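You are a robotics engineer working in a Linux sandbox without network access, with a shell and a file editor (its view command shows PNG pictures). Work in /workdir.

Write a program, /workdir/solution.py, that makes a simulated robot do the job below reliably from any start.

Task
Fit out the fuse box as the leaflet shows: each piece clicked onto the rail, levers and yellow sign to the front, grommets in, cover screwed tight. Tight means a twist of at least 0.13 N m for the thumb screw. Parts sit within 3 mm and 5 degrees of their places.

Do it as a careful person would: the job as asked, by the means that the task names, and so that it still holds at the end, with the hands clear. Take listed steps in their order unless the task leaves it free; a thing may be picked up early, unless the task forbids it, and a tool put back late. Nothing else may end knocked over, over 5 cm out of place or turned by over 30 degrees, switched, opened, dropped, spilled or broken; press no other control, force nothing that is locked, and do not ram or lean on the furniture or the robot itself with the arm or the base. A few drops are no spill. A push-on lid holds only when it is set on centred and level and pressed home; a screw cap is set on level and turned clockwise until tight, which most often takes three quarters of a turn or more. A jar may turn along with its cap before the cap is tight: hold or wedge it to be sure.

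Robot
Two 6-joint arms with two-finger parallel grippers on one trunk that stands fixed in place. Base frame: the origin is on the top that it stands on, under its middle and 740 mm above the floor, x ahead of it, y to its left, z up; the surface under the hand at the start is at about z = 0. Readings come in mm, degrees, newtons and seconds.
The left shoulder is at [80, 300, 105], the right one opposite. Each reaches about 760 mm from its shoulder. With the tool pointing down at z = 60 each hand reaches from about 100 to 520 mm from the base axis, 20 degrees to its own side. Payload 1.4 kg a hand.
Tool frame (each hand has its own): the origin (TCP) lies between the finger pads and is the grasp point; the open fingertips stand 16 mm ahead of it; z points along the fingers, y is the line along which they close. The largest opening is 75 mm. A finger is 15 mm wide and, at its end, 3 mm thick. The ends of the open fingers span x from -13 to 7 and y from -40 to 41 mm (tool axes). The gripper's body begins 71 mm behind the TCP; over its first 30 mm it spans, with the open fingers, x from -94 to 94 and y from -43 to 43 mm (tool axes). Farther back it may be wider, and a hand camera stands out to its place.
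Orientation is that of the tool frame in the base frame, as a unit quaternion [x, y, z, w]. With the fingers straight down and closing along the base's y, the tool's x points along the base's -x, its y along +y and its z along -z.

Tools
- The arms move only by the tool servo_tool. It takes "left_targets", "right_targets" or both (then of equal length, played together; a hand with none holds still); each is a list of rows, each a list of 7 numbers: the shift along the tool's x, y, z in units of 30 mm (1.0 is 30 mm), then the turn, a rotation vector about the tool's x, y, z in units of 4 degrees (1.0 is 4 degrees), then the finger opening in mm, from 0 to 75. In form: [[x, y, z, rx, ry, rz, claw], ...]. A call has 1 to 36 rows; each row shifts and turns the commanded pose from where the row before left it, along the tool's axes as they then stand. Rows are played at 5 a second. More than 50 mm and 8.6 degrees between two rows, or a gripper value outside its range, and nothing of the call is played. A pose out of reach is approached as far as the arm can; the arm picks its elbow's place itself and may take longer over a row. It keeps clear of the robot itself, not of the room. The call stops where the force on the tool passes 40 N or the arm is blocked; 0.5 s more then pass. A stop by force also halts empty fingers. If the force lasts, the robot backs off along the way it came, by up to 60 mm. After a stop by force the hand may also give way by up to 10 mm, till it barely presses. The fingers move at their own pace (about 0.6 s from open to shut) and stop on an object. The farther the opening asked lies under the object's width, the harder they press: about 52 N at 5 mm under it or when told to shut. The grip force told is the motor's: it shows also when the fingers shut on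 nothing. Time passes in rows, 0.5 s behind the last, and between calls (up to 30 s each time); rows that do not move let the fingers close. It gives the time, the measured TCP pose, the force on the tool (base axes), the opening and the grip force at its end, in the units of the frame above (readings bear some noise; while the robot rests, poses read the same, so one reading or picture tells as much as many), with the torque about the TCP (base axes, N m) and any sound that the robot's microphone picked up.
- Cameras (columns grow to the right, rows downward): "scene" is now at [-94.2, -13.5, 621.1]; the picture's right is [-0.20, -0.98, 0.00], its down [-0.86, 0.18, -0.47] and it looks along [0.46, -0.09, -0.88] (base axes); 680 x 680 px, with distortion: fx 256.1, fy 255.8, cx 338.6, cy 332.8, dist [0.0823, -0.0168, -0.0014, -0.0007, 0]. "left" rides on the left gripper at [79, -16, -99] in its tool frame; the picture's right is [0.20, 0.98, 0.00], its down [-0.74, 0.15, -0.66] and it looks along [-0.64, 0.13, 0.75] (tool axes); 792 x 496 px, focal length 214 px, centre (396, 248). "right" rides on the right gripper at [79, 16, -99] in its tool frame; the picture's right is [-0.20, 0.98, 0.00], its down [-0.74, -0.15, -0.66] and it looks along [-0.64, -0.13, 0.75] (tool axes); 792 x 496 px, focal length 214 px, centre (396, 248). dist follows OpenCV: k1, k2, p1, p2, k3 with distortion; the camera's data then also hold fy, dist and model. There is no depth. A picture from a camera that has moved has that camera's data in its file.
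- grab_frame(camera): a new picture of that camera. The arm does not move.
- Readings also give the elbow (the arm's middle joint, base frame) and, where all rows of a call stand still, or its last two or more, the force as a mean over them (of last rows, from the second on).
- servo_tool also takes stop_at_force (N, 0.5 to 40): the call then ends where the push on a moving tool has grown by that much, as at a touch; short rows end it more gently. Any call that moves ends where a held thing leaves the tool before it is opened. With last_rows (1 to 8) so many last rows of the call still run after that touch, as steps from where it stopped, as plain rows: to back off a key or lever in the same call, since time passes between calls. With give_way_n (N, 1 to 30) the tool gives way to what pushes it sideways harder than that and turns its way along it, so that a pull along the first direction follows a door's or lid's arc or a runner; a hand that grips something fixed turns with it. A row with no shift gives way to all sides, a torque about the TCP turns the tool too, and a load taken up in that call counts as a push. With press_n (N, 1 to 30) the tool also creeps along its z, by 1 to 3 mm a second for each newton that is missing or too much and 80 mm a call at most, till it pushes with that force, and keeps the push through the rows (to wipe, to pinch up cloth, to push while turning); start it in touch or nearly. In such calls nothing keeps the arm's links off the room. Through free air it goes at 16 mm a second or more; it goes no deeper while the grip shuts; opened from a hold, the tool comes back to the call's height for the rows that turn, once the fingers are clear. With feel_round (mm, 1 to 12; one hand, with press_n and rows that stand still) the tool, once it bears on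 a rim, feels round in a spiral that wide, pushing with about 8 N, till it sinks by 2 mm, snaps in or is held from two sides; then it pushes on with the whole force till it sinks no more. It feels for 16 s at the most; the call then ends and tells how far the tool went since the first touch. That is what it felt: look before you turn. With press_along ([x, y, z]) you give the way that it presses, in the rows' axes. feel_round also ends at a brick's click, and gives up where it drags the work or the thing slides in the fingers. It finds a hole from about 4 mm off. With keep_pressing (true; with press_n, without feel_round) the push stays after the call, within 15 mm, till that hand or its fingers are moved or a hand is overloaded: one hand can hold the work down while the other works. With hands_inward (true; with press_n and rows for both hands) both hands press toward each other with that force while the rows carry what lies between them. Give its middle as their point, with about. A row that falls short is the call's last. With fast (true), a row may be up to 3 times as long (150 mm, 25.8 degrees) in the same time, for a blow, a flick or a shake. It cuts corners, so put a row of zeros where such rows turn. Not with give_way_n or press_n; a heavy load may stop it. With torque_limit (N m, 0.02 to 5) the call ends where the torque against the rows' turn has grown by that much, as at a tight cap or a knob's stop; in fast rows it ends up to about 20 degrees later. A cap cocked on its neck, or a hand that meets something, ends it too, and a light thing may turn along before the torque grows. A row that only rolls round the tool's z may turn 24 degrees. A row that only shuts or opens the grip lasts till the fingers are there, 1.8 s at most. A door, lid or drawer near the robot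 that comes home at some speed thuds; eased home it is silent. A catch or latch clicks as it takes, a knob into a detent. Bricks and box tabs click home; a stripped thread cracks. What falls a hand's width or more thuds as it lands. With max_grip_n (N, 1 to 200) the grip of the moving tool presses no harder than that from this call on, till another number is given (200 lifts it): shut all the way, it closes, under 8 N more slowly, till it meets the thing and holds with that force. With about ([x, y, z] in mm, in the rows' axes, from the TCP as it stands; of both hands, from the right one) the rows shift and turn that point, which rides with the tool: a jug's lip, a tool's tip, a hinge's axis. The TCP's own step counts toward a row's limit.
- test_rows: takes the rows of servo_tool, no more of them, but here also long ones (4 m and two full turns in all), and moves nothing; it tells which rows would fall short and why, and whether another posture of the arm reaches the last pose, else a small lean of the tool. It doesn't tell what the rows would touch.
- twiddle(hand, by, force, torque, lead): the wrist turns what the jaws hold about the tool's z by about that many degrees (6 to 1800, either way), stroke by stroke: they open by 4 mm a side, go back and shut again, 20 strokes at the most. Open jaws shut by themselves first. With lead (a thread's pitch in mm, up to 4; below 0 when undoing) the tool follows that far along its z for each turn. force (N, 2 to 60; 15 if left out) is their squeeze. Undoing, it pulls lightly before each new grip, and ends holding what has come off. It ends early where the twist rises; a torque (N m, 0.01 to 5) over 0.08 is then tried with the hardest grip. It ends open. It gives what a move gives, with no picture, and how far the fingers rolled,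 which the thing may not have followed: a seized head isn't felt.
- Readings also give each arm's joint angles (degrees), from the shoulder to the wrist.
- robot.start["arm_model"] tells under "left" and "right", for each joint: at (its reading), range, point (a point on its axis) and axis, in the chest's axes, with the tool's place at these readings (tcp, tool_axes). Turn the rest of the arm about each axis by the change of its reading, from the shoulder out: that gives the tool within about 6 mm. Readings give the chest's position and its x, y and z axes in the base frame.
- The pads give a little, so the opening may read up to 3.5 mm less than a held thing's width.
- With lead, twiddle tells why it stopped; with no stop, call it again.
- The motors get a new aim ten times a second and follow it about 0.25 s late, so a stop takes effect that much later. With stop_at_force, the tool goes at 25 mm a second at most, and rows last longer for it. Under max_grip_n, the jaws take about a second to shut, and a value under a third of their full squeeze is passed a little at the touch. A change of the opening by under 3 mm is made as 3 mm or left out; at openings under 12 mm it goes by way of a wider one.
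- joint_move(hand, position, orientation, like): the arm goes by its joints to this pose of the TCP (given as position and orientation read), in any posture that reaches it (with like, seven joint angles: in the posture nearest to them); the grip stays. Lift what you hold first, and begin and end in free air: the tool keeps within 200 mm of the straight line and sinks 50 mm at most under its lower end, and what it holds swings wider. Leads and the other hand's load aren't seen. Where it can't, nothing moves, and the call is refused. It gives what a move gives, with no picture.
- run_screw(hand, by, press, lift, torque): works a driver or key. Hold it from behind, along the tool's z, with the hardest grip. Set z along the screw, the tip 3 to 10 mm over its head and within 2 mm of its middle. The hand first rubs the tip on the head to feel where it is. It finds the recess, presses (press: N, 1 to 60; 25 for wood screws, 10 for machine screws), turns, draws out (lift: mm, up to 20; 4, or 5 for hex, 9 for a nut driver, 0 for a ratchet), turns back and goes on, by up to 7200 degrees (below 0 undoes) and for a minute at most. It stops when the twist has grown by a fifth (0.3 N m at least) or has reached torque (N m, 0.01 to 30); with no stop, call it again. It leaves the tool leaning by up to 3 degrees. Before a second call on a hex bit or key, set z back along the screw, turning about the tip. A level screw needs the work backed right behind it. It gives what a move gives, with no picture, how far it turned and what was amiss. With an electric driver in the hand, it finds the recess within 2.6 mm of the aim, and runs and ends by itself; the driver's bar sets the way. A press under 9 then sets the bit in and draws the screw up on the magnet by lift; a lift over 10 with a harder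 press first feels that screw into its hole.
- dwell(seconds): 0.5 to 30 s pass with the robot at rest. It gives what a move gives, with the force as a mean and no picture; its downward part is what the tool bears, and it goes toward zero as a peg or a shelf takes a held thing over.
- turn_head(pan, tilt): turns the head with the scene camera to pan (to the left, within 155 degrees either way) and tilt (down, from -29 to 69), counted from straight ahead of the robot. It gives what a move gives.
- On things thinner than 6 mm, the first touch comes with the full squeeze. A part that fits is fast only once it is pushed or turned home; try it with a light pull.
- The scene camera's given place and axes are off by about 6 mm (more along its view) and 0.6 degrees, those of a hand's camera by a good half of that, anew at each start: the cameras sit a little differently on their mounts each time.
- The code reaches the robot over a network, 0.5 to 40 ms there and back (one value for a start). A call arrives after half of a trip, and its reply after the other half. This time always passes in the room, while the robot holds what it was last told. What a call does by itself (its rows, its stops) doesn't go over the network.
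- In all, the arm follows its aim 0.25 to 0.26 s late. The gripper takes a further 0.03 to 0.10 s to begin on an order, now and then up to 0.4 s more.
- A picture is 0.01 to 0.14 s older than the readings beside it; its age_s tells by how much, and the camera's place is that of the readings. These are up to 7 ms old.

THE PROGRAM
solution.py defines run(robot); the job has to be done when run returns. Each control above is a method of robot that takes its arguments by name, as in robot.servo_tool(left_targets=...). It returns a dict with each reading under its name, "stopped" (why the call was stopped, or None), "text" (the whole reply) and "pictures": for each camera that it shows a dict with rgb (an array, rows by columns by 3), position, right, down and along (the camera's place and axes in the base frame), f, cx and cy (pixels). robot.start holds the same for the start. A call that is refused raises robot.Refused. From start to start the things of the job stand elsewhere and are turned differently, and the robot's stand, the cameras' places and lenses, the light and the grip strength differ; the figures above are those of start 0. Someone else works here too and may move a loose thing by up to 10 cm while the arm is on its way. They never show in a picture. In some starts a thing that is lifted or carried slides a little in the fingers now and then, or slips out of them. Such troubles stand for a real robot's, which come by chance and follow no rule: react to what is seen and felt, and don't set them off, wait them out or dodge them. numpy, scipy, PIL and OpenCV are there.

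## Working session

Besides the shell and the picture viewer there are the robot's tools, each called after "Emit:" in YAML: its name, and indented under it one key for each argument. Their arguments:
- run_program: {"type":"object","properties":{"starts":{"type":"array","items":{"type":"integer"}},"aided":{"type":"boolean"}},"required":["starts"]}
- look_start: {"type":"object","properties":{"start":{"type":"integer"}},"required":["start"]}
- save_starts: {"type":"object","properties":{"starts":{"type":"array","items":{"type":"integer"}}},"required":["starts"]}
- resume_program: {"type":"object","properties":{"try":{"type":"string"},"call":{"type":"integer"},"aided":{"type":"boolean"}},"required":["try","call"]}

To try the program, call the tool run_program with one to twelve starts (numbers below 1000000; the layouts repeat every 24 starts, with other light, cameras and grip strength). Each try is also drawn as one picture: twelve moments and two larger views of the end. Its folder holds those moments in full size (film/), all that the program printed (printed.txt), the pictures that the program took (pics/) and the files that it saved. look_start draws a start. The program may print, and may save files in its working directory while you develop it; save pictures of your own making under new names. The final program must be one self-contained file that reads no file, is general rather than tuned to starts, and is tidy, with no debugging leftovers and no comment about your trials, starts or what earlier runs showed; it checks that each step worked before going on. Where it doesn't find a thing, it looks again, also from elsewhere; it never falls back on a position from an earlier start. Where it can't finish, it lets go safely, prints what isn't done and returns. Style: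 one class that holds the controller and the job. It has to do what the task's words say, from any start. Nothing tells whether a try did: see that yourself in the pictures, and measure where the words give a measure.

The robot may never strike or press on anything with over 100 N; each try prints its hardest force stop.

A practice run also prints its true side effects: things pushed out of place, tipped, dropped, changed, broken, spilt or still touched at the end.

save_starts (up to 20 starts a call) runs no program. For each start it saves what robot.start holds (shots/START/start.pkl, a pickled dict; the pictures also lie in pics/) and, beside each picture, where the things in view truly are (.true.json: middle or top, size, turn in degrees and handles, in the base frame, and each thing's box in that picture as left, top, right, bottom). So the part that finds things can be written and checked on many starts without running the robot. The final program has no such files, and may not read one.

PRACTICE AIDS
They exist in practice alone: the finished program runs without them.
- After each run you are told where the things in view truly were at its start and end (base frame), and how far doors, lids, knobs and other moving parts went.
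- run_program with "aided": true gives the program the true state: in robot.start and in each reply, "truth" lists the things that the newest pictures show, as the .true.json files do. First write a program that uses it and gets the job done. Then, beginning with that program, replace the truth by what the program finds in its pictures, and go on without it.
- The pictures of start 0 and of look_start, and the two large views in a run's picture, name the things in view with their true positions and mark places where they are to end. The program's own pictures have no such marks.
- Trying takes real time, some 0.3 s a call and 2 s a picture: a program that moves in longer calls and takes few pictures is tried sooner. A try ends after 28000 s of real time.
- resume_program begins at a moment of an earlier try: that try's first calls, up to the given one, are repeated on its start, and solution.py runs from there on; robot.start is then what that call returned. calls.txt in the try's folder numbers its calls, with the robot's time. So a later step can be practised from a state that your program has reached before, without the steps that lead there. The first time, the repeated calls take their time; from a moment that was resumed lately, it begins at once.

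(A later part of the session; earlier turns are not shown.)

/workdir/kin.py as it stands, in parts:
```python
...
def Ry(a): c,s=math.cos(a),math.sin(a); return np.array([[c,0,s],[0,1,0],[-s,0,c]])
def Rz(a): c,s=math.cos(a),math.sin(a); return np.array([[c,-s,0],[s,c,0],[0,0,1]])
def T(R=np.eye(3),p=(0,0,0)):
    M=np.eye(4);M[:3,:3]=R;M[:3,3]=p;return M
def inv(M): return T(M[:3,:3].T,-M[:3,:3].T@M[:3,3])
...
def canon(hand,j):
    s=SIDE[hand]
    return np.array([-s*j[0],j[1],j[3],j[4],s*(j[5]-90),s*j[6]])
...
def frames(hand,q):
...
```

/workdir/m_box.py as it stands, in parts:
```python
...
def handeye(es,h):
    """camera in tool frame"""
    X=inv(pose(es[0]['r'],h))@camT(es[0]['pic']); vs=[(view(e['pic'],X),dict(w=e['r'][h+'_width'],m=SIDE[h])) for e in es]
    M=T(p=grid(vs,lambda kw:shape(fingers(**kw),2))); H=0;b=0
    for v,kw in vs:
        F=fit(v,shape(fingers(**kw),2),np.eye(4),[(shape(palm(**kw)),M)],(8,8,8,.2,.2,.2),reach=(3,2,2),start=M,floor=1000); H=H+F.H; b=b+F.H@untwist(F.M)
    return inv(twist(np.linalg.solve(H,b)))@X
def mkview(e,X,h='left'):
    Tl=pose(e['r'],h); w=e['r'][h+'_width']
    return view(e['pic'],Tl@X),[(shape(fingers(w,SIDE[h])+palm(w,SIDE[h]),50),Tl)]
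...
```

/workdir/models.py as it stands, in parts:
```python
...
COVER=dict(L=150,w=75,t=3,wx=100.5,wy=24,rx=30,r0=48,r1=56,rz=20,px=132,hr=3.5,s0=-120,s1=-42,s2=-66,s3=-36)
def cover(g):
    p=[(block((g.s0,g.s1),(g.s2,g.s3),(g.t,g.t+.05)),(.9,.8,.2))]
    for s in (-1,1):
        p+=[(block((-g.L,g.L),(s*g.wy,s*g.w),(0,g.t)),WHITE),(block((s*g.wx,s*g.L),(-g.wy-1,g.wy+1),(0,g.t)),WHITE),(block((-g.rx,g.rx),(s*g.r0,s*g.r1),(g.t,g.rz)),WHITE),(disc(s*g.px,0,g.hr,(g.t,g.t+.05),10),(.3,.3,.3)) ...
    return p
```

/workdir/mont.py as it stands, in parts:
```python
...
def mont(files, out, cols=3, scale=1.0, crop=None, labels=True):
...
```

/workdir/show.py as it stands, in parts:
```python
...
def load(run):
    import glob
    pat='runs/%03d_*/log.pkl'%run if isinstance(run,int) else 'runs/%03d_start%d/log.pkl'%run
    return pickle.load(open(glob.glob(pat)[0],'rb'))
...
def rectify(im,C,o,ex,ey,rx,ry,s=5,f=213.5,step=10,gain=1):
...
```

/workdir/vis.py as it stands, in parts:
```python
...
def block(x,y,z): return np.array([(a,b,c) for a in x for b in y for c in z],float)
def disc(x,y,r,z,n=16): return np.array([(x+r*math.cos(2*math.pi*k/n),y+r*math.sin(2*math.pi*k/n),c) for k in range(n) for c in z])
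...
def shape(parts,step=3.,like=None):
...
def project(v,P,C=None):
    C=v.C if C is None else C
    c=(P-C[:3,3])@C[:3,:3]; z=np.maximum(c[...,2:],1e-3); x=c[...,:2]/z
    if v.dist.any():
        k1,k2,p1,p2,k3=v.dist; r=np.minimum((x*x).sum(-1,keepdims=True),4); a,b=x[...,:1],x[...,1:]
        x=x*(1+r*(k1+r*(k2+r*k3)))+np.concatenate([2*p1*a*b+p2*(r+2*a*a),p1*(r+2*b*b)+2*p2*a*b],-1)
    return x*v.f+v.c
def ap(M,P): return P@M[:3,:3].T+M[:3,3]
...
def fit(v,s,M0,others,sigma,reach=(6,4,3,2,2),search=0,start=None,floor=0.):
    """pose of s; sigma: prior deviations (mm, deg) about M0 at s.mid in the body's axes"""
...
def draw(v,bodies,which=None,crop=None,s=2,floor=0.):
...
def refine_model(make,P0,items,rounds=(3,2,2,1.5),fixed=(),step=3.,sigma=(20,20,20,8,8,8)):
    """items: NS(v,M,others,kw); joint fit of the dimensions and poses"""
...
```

Emit:
run_program:
  starts: [13,3]
  aided: true

```text
start 13: the program ran to its end; ended at 125 s after 119 calls; force stops 0; side effects: none; picture: runs/009_start13/film.png
truly, at the start (base frame, mm): cable grommet middle [301.0, -96.0, 13.0], turned 1.0 degrees; cable grommet middle [356.0, -81.0, 13.0], turned 98.0 degrees; fuse box cover middle [315.0, 91.0, 10.0], turned 2.0 degrees; isolator middle [409.0, 600.0, 18.0], turned -147.0 degrees; trip switch middle [410.0, 839.0, 18.0], turned 174.0 degrees; cooker trip middle [102.0, 747.0, 9.0], turned -50.0 degrees; ring trip middle [305.0, 635.0, 9.0], turned 150.0 degrees; heater trip middle [294.0, 745.0, 9.0], turned -94.0 degrees; shed trip middle [24.0, 549.0, 9.0], turned -20.0 degrees; lighting trip middle [156.0, 576.0, 9.0], turned 175.0 degrees; lighting trip middle [434.0, 468.0, 9.0], turned -174.0 degrees; blanking piece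 middle [206.0, 874.0, 9.0], turned 21.0 degrees; thumb screw middle [220.0, -63.0, 19.0], turned -90.0 degrees; thumb screw middle [190.0, -102.0, 10.0], turned 58.0 degrees; leaflet middle [579.0, 400.0, 133.0], turned -90.0 degrees
truly, at the end (base frame, mm): cable grommet middle [301.0, -96.0, 13.0], turned 1.0 degrees; cable grommet middle [356.0, -81.0, 13.0], turned 98.0 degrees; fuse box cover middle [315.0, 91.0, 10.0], turned 2.0 degrees; isolator middle [409.0, 600.0, 18.0], turned -147.0 degrees; trip switch middle [410.0, 839.0, 18.0], turned 174.0 degrees; cooker trip middle [102.0, 747.0, 9.0], turned -50.0 degrees; ring trip middle [305.0, 635.0, 9.0], turned 150.0 degrees; heater trip middle [294.0, 745.0, 9.0], turned -94.0 degrees; shed trip middle [24.0, 549.0, 9.0], turned -20.0 degrees; lighting trip middle [156.0, 576.0, 9.0], turned 175.0 degrees; lighting trip middle [434.0, 468.0, 9.0], turned -174.0 degrees; blanking piece middle [206.0, 874.0, 9.0], turned 21.0 degrees; thumb screw middle [220.0, -63.0, 19.0], turned -90.0 degrees; thumb screw middle [190.0, -102.0, 10.0], turned 58.0 degrees

start 3: the program ran to its end; ended at 104 s after 119 calls; force stops 0; side effects: none; picture: runs/009_start3/film.png
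truly, at the start (base frame, mm): cable grommet middle [335.0, -82.0, 13.0], turned -92.0 degrees; cable grommet middle [295.0, -104.0, 13.0], turned -104.0 degrees; fuse box cover middle [230.0, 88.0, 10.0], turned -17.0 degrees; isolator middle [224.0, 823.0, 18.0], turned -111.0 degrees; trip switch middle [79.0, 514.0, 18.0], turned 18.0 degrees; cooker trip middle [251.0, 706.0, 9.0], turned 125.0 degrees; ring trip middle [217.0, 591.0, 9.0], turned 57.0 degrees; heater trip middle [134.0, 758.0, 9.0], turned 6.0 degrees; shed trip middle [343.0, 619.0, 9.0], turned -176.0 degrees; lighting trip middle [461.0, 690.0, 9.0], turned -113.0 degrees; lighting trip middle [410.0, 837.0, 9.0], turned -54.0 degrees; blanking piece middle [414.0, 511.0, 9.0], turned -119.0 degrees; thumb screw middle [220.0, -63.0, 19.0], turned -90.0 degrees; thumb screw middle [220.0, -117.0, 19.0], turned -90.0 degrees; leaflet middle [579.0, 400.0, 133.0], turned -90.0 degrees
truly, at the end (base frame, mm): cable grommet middle [335.0, -82.0, 13.0], turned -92.0 degrees; cable grommet middle [295.0, -104.0, 13.0], turned -104.0 degrees; fuse box cover middle [230.0, 88.0, 10.0], turned -17.0 degrees; isolator middle [224.0, 823.0, 18.0], turned -111.0 degrees; trip switch middle [79.0, 514.0, 18.0], turned 18.0 degrees; cooker trip middle [251.0, 706.0, 9.0], turned 125.0 degrees; ring trip middle [217.0, 591.0, 9.0], turned 57.0 degrees; heater trip middle [134.0, 758.0, 9.0], turned 6.0 degrees; shed trip middle [343.0, 619.0, 9.0], turned -176.0 degrees; lighting trip middle [461.0, 690.0, 9.0], turned -113.0 degrees; lighting trip middle [410.0, 837.0, 9.0], turned -54.0 degrees; blanking piece middle [414.0, 511.0, 9.0], turned -119.0 degrees; thumb screw middle [220.0, -63.0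, 19.0], turned -90.0 degrees; thumb screw middle [220.0, -117.0, 19.0], turned -90.0 degrees
```

```bash
cd /workdir && cat > c_small.py <<'E'
from models import *
from show import load,camT,mont,zoom
from m_box import handeye,mkview
ims=[]
for st in (13,3):
    L=load((9,st)); X=handeye(L[:4],'left')
    for i,e in enumerate(L):
        if e['tag'] not in('cable grommet','thumb screw'): continue
        v,o=mkview(e,X)
        c=min((np.array(t['centre']) for t in e['truth'] if t['name']==e['tag']),key=lambda c:np.linalg.norm(c-v.C[:3,3]))
        if st==3 and e['tag']=='cable grommet': continue
        d=c-v.C[:3,3]; r=np.linalg.norm(d); d/=r; ex=np.cross(d,[0,0,1]); ex/=np.linalg.norm(ex); ey=np.cross(d,ex)
        a=np.arange(-36,36,.25); uv=project(v,c+a[None,:,None]*ex+a[:,None,None]*ey).astype('f4')
        z=cv2.remap(v.im[:,:,::-1].copy(),uv[...,0],uv[...,1],cv2.INTER_CUBIC); z=(np.clip(z*1.6,0,1)**.75*255).astype('u1')
        cv2.putText(z,'%d/%d el%d'%(st,i,math.degrees(math.asin(-d[2]))),(3,16),0,.5,(0,255,255),1); ims.append(z)
mont(ims,'v/a.png',6)
E
python c_small.py
```

```text
(no output)
```

View /workdir/v/a.png

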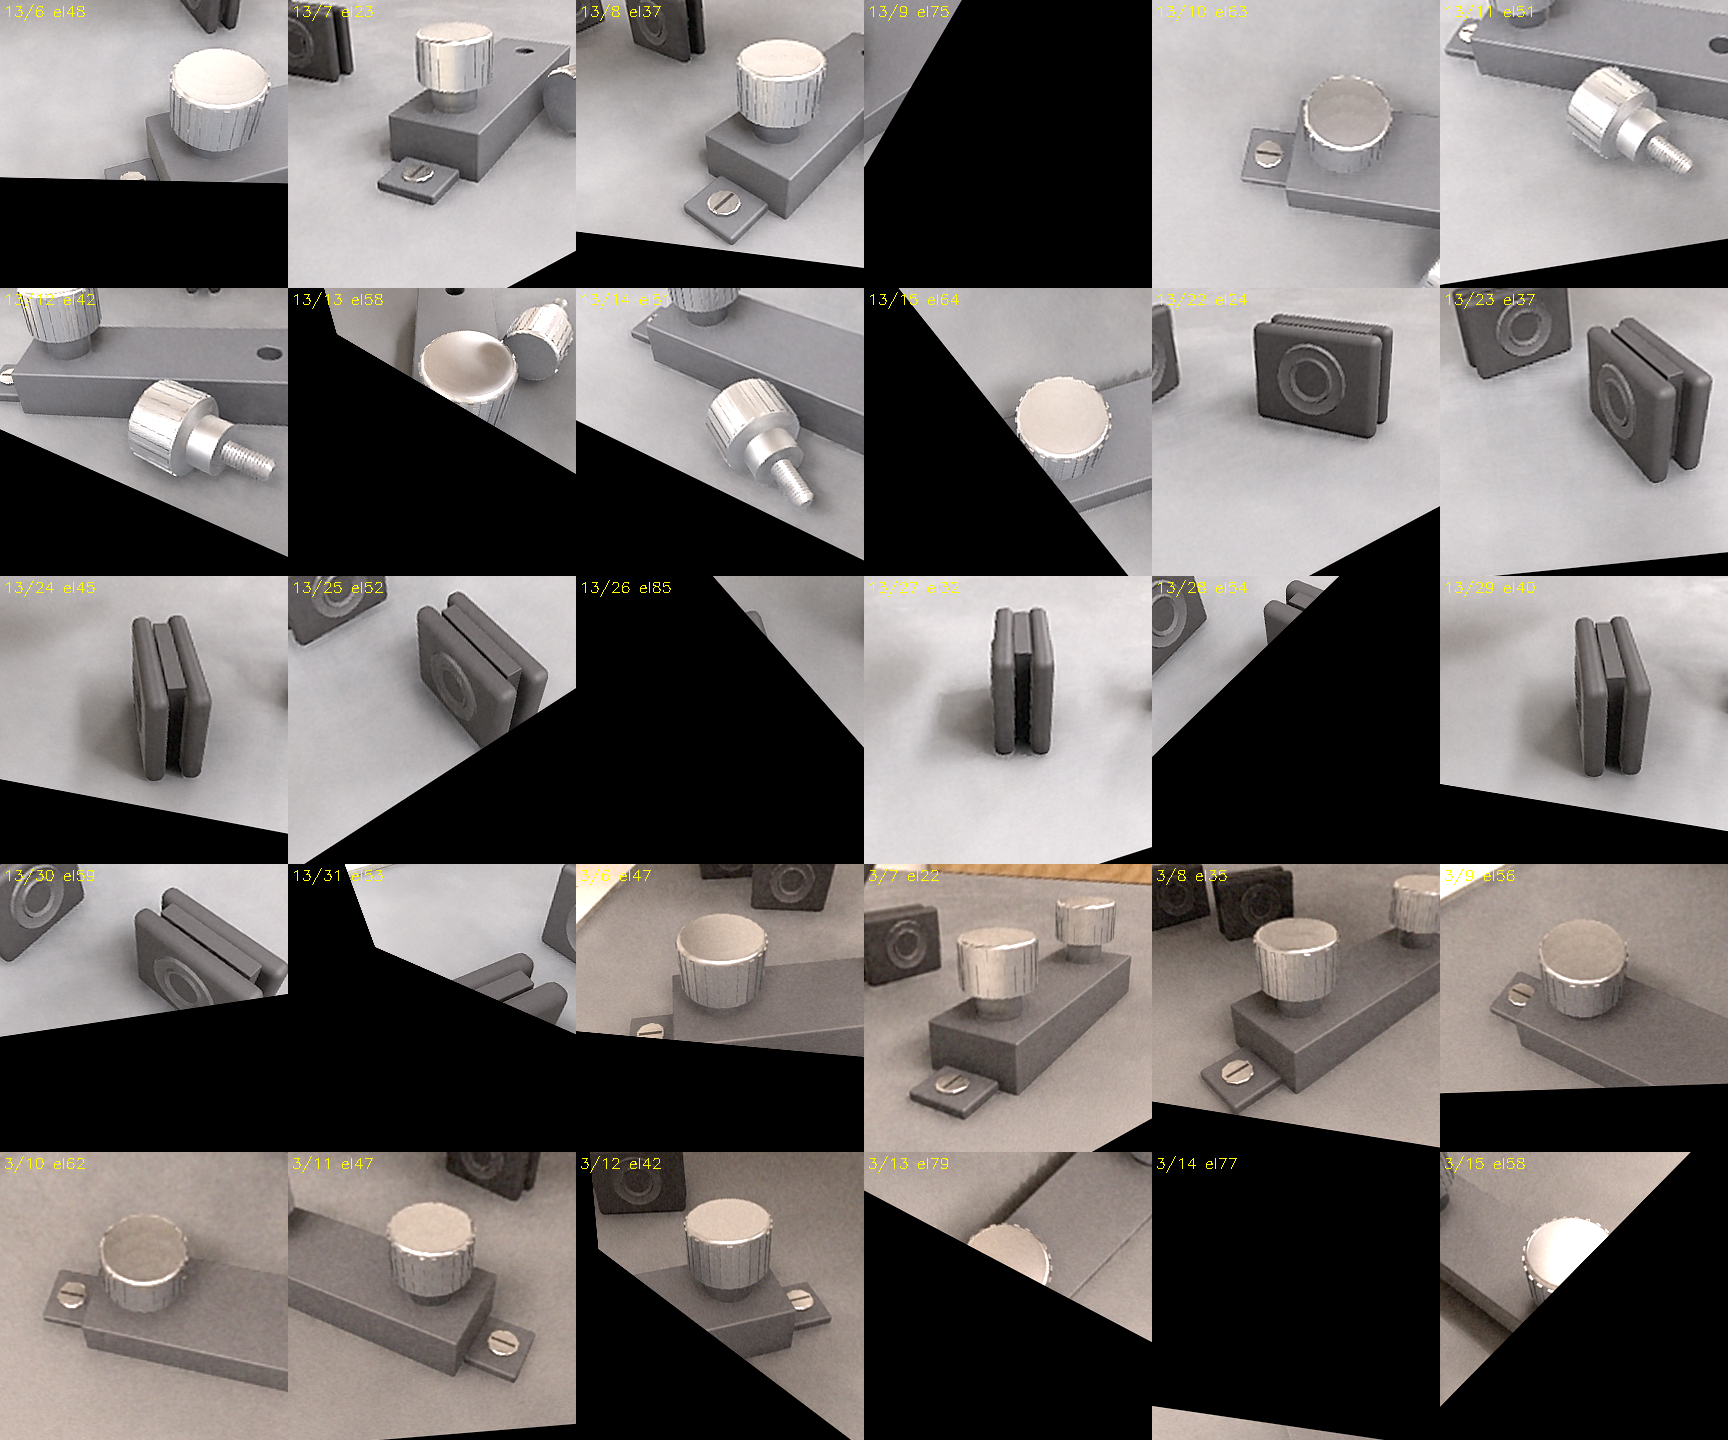

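```bash
cd /workdir && cat > a_kp.py <<'E'
from show import *
np.set_printoptions(precision=2,suppress=True,linewidth=220)
AX=[2,1,1,1,0,2]
for run in ((7,1),(7,6),(7,13),(7,20),(9,13),(9,3)):
    L=load(run)[8:]; E=[];TT=[]
    for e in L:
        r=e['r']; q=canon('left',r['left_joint angles']); F=frames('left',q); p=F[6][:3,3]
        TT.append([F[j][:3,AX[j]]@(np.cross(p-F[j][:3,3],r['left_ft_force'])/1000+r['left_wrist_torque']) for j in range(6)]); E.append((q-e['q']['left'])*D)
    E=np.array(E);TT=np.array(TT)
    print(run,(E*TT).sum(0)/(E*E).sum(0),[round(np.corrcoef(E[:,j],TT[:,j])[0,1],2) for j in range(6)])
E
python a_kp.py; grep -o "stopped in row.*" runs/008_start3/printed.txt | head -1
cat > m_small.py <<'E'
from models import *
import vis
from show import load,camT,mont,zoom
from m_box import handeye,mkview
np.set_printoptions(precision=2,suppress=True,linewidth=200)
RUB=(.16,.16,.16); MET=(.62,.62,.62); HOLD=(.3,.3,.33)
GROM=dict(L=17,H=27,y0=2,y1=6.3,n=12.5,nz=3,nt=27,c=1)
def grommet(g):
    p=[(block((-g.n,g.n),(-g.y0-.5,g.y0+.5),(g.nz,g.nt)),(.06,.06,.06))]
    for s in (-1,1): p.append((np.vstack([block((-g.L,g.L),(s*(g.y0+g.c),s*(g.y1-g.c)),(0,g.H)),block((-g.L+g.c,g.L-g.c),(s*g.y0,s*g.y1),(g.c,g.H-g.c))]),RUB))
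    return p
SCREW=dict(r=9.3,H=31,h0=19,rc=5,c0=11,rs=2.5,z0=0)
def screw(g): return [(disc(0,0,g.r,(g.h0,g.H),24),MET),(disc(0,0,g.rc,(g.c0,g.h0+1),16),MET),(disc(0,0,g.rs,(g.z0,g.c0+1),12),MET)]
HOLDER=dict(L=37,w=10,h=14,tl=49,tw=7,th=3,sx=43,sr=3.5)
def holder(g): return [(block((-g.L,g.L),(-g.w,g.w),(0,g.h)),HOLD),(block((-g.tl,g.tl),(-g.tw,g.tw),(0,g.th)),HOLD)]+[(disc(s*g.sx,0,g.sr,(g.th,g.th+.5),12),MET) for s in(-1,1)]
I={k:[] for k in 'gshc'}
for st in (13,3):
    L=load((9,st)); X=handeye(L[:4],'left')
    for e in L[6:]:
        v,o=mkview(e,X)
        for t in e['truth']:
            c=np.array(t['centre']); uv=project(v,c); d=np.linalg.norm(c-v.C[:3,3])
            if 'cover' in t['name'] and 'cover' in e['tag']:
                s=shape(cover(NS(**COVER)),3); M=T(Rz(t['yaw']*D),c*[1,1,0]); F=max((fit(v,s,M@T(Rz(a*D)),o,(12,12,6,3,3,3),reach=(8,5,3,2),search=30) for a in(0,180)),key=lambda F:F.score)
                I['c'].append(NS(v=v,M=F.M,others=o,score=F.score,d=d,sigma=(9,9,3,2,2,2)))
            if d>170 or not(50<uv[0]<740 and 30<uv[1]<215): continue
            if 'grom' in t['name']: k='g'; s=shape(grommet(NS(**GROM)),1.5); M=T(Rz(t['yaw']*D),c*[1,1,0])
            elif 'screw' in t['name'] and t['tilt']>45: k='s'; s=shape(screw(NS(**SCREW)),1.5); M=max(((fit(v,s,T(Rz((t['yaw']+a)*D)@Ry(90*D),c)@T(p=-s.mid),o,(3,10,10,4,3,3),search=30)) for a in(0,90,180,270)),key=lambda F:F.score).M
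            elif 'screw' in t['name'] and abs(c[1]+63)<3: k='h'; s=shape(holder(NS(**HOLDER)),1.5); M=T(Rz(90*D),(220,-90,0)); o=o+[(shape(screw(NS(**SCREW)),9),T(p=(220,-63,3)))]
            else: continue
            F=fit(v,s,M,o,(10,10,3,2,2,2),search=30); I[k].append(NS(v=v,M=F.M,others=o,score=F.score,d=d,sigma=(9,9,3,2,2,2)))
ims=[]
for k,mk,P,fx in (('g',grommet,GROM,('L',)),('s',screw,SCREW,('H','z0')),('h',holder,HOLDER,('h',)),('c',cover,COVER,('L',))):
    its=sorted(I[k],key=lambda i:-i.score); print(k,np.array([i.score for i in its])); its=[i for i in its if i.score>.3] or its[:2]
    refine_model(mk,P,its,rounds=(4,3,3,2,2,1.5),fixed=fx,step=1.5 if k!='c' else 3)
    for it in its[:3]:
        uv=project(it.v,ap(it.M,it.s.V)); a=np.maximum(uv.min(0)-8,0).astype(int); b=np.minimum(uv.max(0)+8,it.v.size).astype(int)
        z=draw(it.v,[(it.s,it.M)]+it.others,[0],crop=(*a,*b),s=min(np.array([560,360])/(b-a))); ims.append((255*(z/255.)**.7).astype('u1'))
mont(ims,'v/a.png',3)
E
python m_small.py
```

```text
(7, 1) [  6.31 -33.01  80.77 -28.55  -1.8    0.08] [np.float64(0.17), np.float64(-0.54), np.float64(0.63), np.float64(-0.33), np.float64(-0.06), np.float64(-0.0)]
(7, 6) [ 15.3   -9.65  41.91 -16.97   1.43   3.7 ] [np.float64(0.25), np.float64(-0.15), np.float64(0.31), np.float64(-0.18), np.float64(0.07), np.float64(0.3)]
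(7, 13) [ 2.02 -0.74  8.47  3.54 -2.35  0.83] [np.float64(0.08), np.float64(-0.06), np.float64(0.11), np.float64(0.01), np.float64(-0.11), np.float64(0.06)]
(7, 20) [ 21.58 -10.39  37.64 -11.03   3.29   5.24] [np.float64(0.32), np.float64(-0.18), np.float64(0.35), np.float64(-0.15), np.float64(0.16), np.float64(0.42)]
(9, 13) [-18.03  70.72  57.08 -15.81  -0.6    1.01] [np.float64(-0.17), np.float64(0.21), np.float64(-0.31), np.float64(0.32), np.float64(-0.02), np.float64(0.03)]
(9, 3) [-20.72  47.12   0.69  -2.6    5.09  -1.21] [np.float64(-0.24), np.float64(0.4), np.float64(-0.33), np.float64(0.38), np.float64(0.21), np.float64(-0.04)]
stopped in row 5 (right hand): the force on the tool changed by as much as was asked; the commanded pose now lies on the row's line, as far along as the tool got []
g [0.75 0.75 0.74 0.72 0.72 0.71 0.7  0.7  0.65 0.61 0.6  0.59 0.58 0.58 0.57 0.57 0.55 0.54 0.53 0.53 0.53 0.52 0.52 0.51 0.51 0.51 0.5  0.48 0.47 0.41 0.41 0.36 0.36 0.35 0.29 0.26 0.24 0.21 0.21
 0.17 0.14 0.13]
4 rms 0.30 score 0.59
3 rms 0.28 score 0.64
3 rms 0.26 score 0.67
2 rms 0.24 score 0.69
2 rms 0.23 score 0.70
1.5 rms 0.23 score 0.71
L=17.00, H=26.23, y0=2.22, y1=6.87, n=13.53, nz=1.69(?0.6), nt=26.16, c=0.57
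s [0.47 0.37 0.34 0.33 0.27 0.26 0.16]
4 rms 0.38 score 0.39
3 rms 0.37 score 0.41
3 rms 0.37 score 0.44
2 rms 0.33 score 0.44
2 rms 0.31 score 0.44
1.5 rms 0.29 score 0.45
r=9.46, H=31.00, h0=18.58, rc=4.98(?0.3), c0=11.29, rs=2.36, z0=0.00
h [0.66 0.65 0.56 0.56 0.54 0.54 0.53 0.49 0.37 0.34 0.32 0.32 0.3  0.24 0.21 0.21 0.18 0.17 0.16 0.12 0.  ]
4 rms 0.26 score 0.49
3 rms 0.22 score 0.50
3 rms 0.22 score 0.45
2 rms 0.22 score 0.44
2 rms 0.22 score 0.45
1.5 rms 0.22 score 0.44
L=36.95(?0.3), w=9.94, h=14.00, tl=48.72(?0.4), tw=7.01(?0.4), th=3.48, sx=43.16(?0.4), sr=3.26
c [0.74 0.68 0.68 0.66 0.64 0.63 0.62 0.61 0.61 0.6  0.58 0.57]
4 rms 0.29 score 0.65
3 rms 0.27 score 0.71
3 rms 0.24 score 0.77
2 rms 0.15 score 0.88
2 rms 0.13 score 0.79
1.5 rms 0.13 score 0.79
L=150.00, w=74.82, t=0.11, wx=100.06, wy=23.46, rx=30.73(?0.4), r0=46.89, r1=55.88(?0.5), rz=17.77(?0.4), px=131.55, hr=3.32, s0=-120.04(?1.0), s1=-41.99(?1.0), s2=-66.01, s3=-37.97
```

View /workdir/v/a.png

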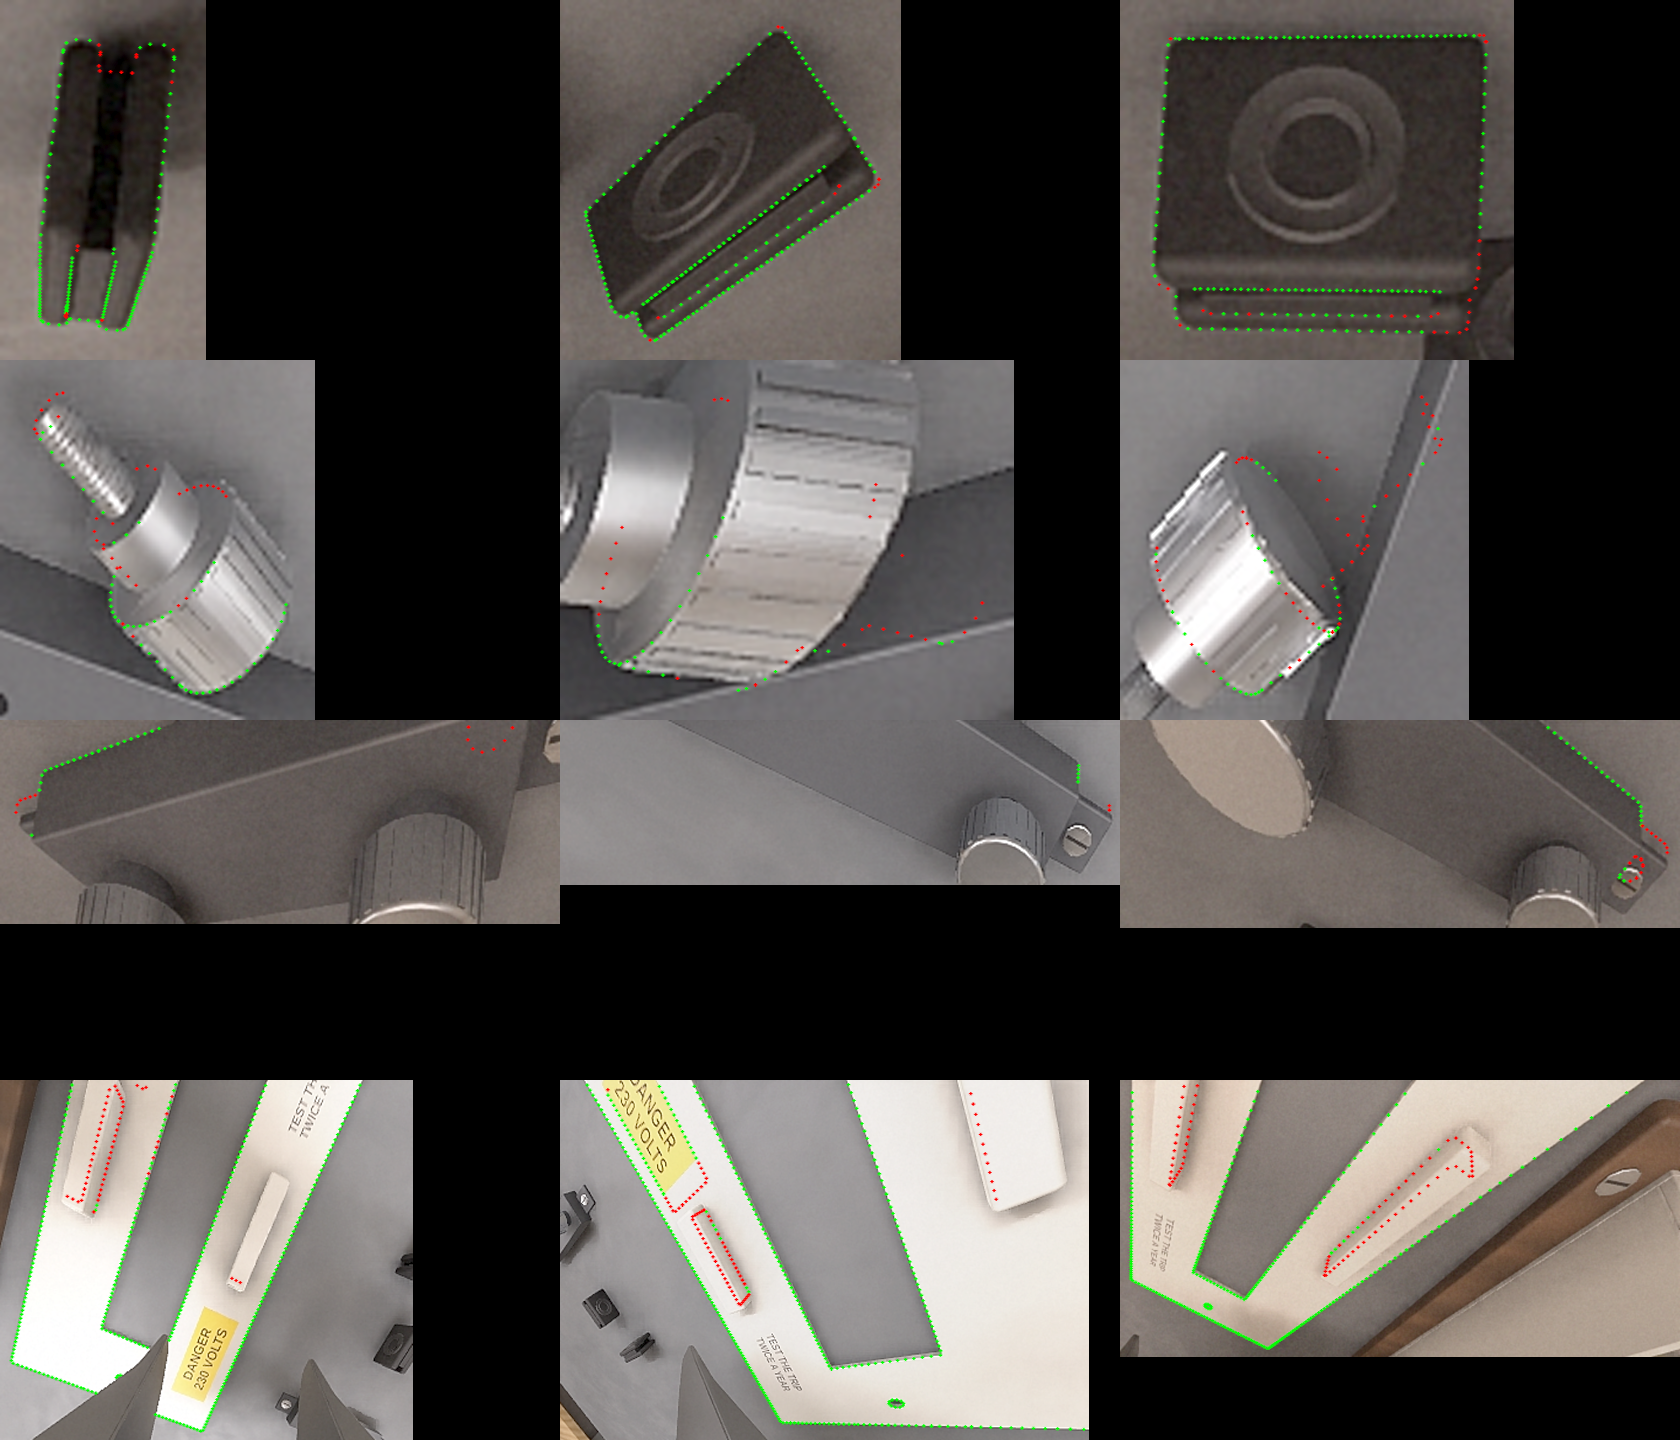

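```bash
cd /workdir && cat > m_cov.py <<'E'
from models import *
from show import load,camT,mont,zoom,rectify
from m_box import handeye,mkview
np.set_printoptions(precision=2,suppress=True,linewidth=200)
C=dict(COVER,t=2,wx=100,wy=23.5); its=[]
def cov0(g): return [p for i,p in enumerate(cover(g)) if i not in(0,3,7)]
for st in (13,3):
    L=load((9,st)); X=handeye(L[:4],'left')
    for e in L[6:]:
        v,o=mkview(e,X)
        for t in e['truth']:
            if 'cover' in t['name'] and 'cover' in e['tag']:
                c=np.array(t['centre']); s=shape(cover(NS(**C)),3); M=T(Rz(t['yaw']*D),c*[1,1,0]); F=max((fit(v,s,M@T(Rz(a*D)),o,(12,12,6,3,3,3),reach=(8,5,3,2),search=30) for a in(0,180)),key=lambda F:F.score)
                F=fit(v,shape(cov0(NS(**C)),3),F.M,o,(5,5,5,3,3,3),reach=(3,2,2)); its.append((v,F,e)); print(st,t['yaw'],Rot.from_matrix(F.M[:3,:3]).as_euler('ZYX',degrees=True),(inv(F.M)@v.C)[:3,3],F.score)
ims=[]
for k in (0,3,6,9):
    v,F,e=its[k]
    for z in (2,20): ims.append(rectify(e['pic']['rgb'],v.C,ap(F.M,np.array([0,0,z])),F.M[:3,0],F.M[:3,1],(-155,110),(-80,80),s=3.3,gain=.6))
mont(ims,'v/a.png',2)
E
python m_cov.py
```

```text
13 2.0 [ 5.37 -1.52 -2.07] [-70.62 -26.1  135.57] 0.8626198083067093
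13 2.0 [ 4.41 -1.63 -0.5 ] [-60.41   7.76 176.93] 0.9185022026431718
13 2.0 [ 3.27 -3.2  -2.79] [-137.15  -74.72  127.79] 0.7427184466019418
13 2.0 [-175.99    1.69    2.93] [ 45.39  46.8  203.72] 0.8904109589041096
13 2.0 [-174.91    1.9     2.63] [159.89   7.1  134.87] 0.9384965831435079
13 2.0 [ 4.03 -0.27  1.21] [-15.    40.31 172.56] 0.7884057971014493
3 -17.0 [-17.6    0.48  -1.22] [-148.6   -51.45  158.69] 0.8485523385300668
3 -17.0 [-17.56   0.33  -0.45] [-40.57 -64.74 163.75] 0.8348082595870207
3 -17.0 [-17.59   0.68  -1.22] [ 20.27  64.89 173.02] 0.8095598661885033
3 -17.0 [-17.71   0.33  -0.9 ] [-113.82  -31.33  118.58] 0.841025641025641
3 -17.0 [-17.42   0.27  -0.67] [-67.32 -10.71 139.29] 0.918918918918919
3 -17.0 [-17.86   0.35  -1.27] [-106.6     4.23  175.69] 0.9337175792507204
```

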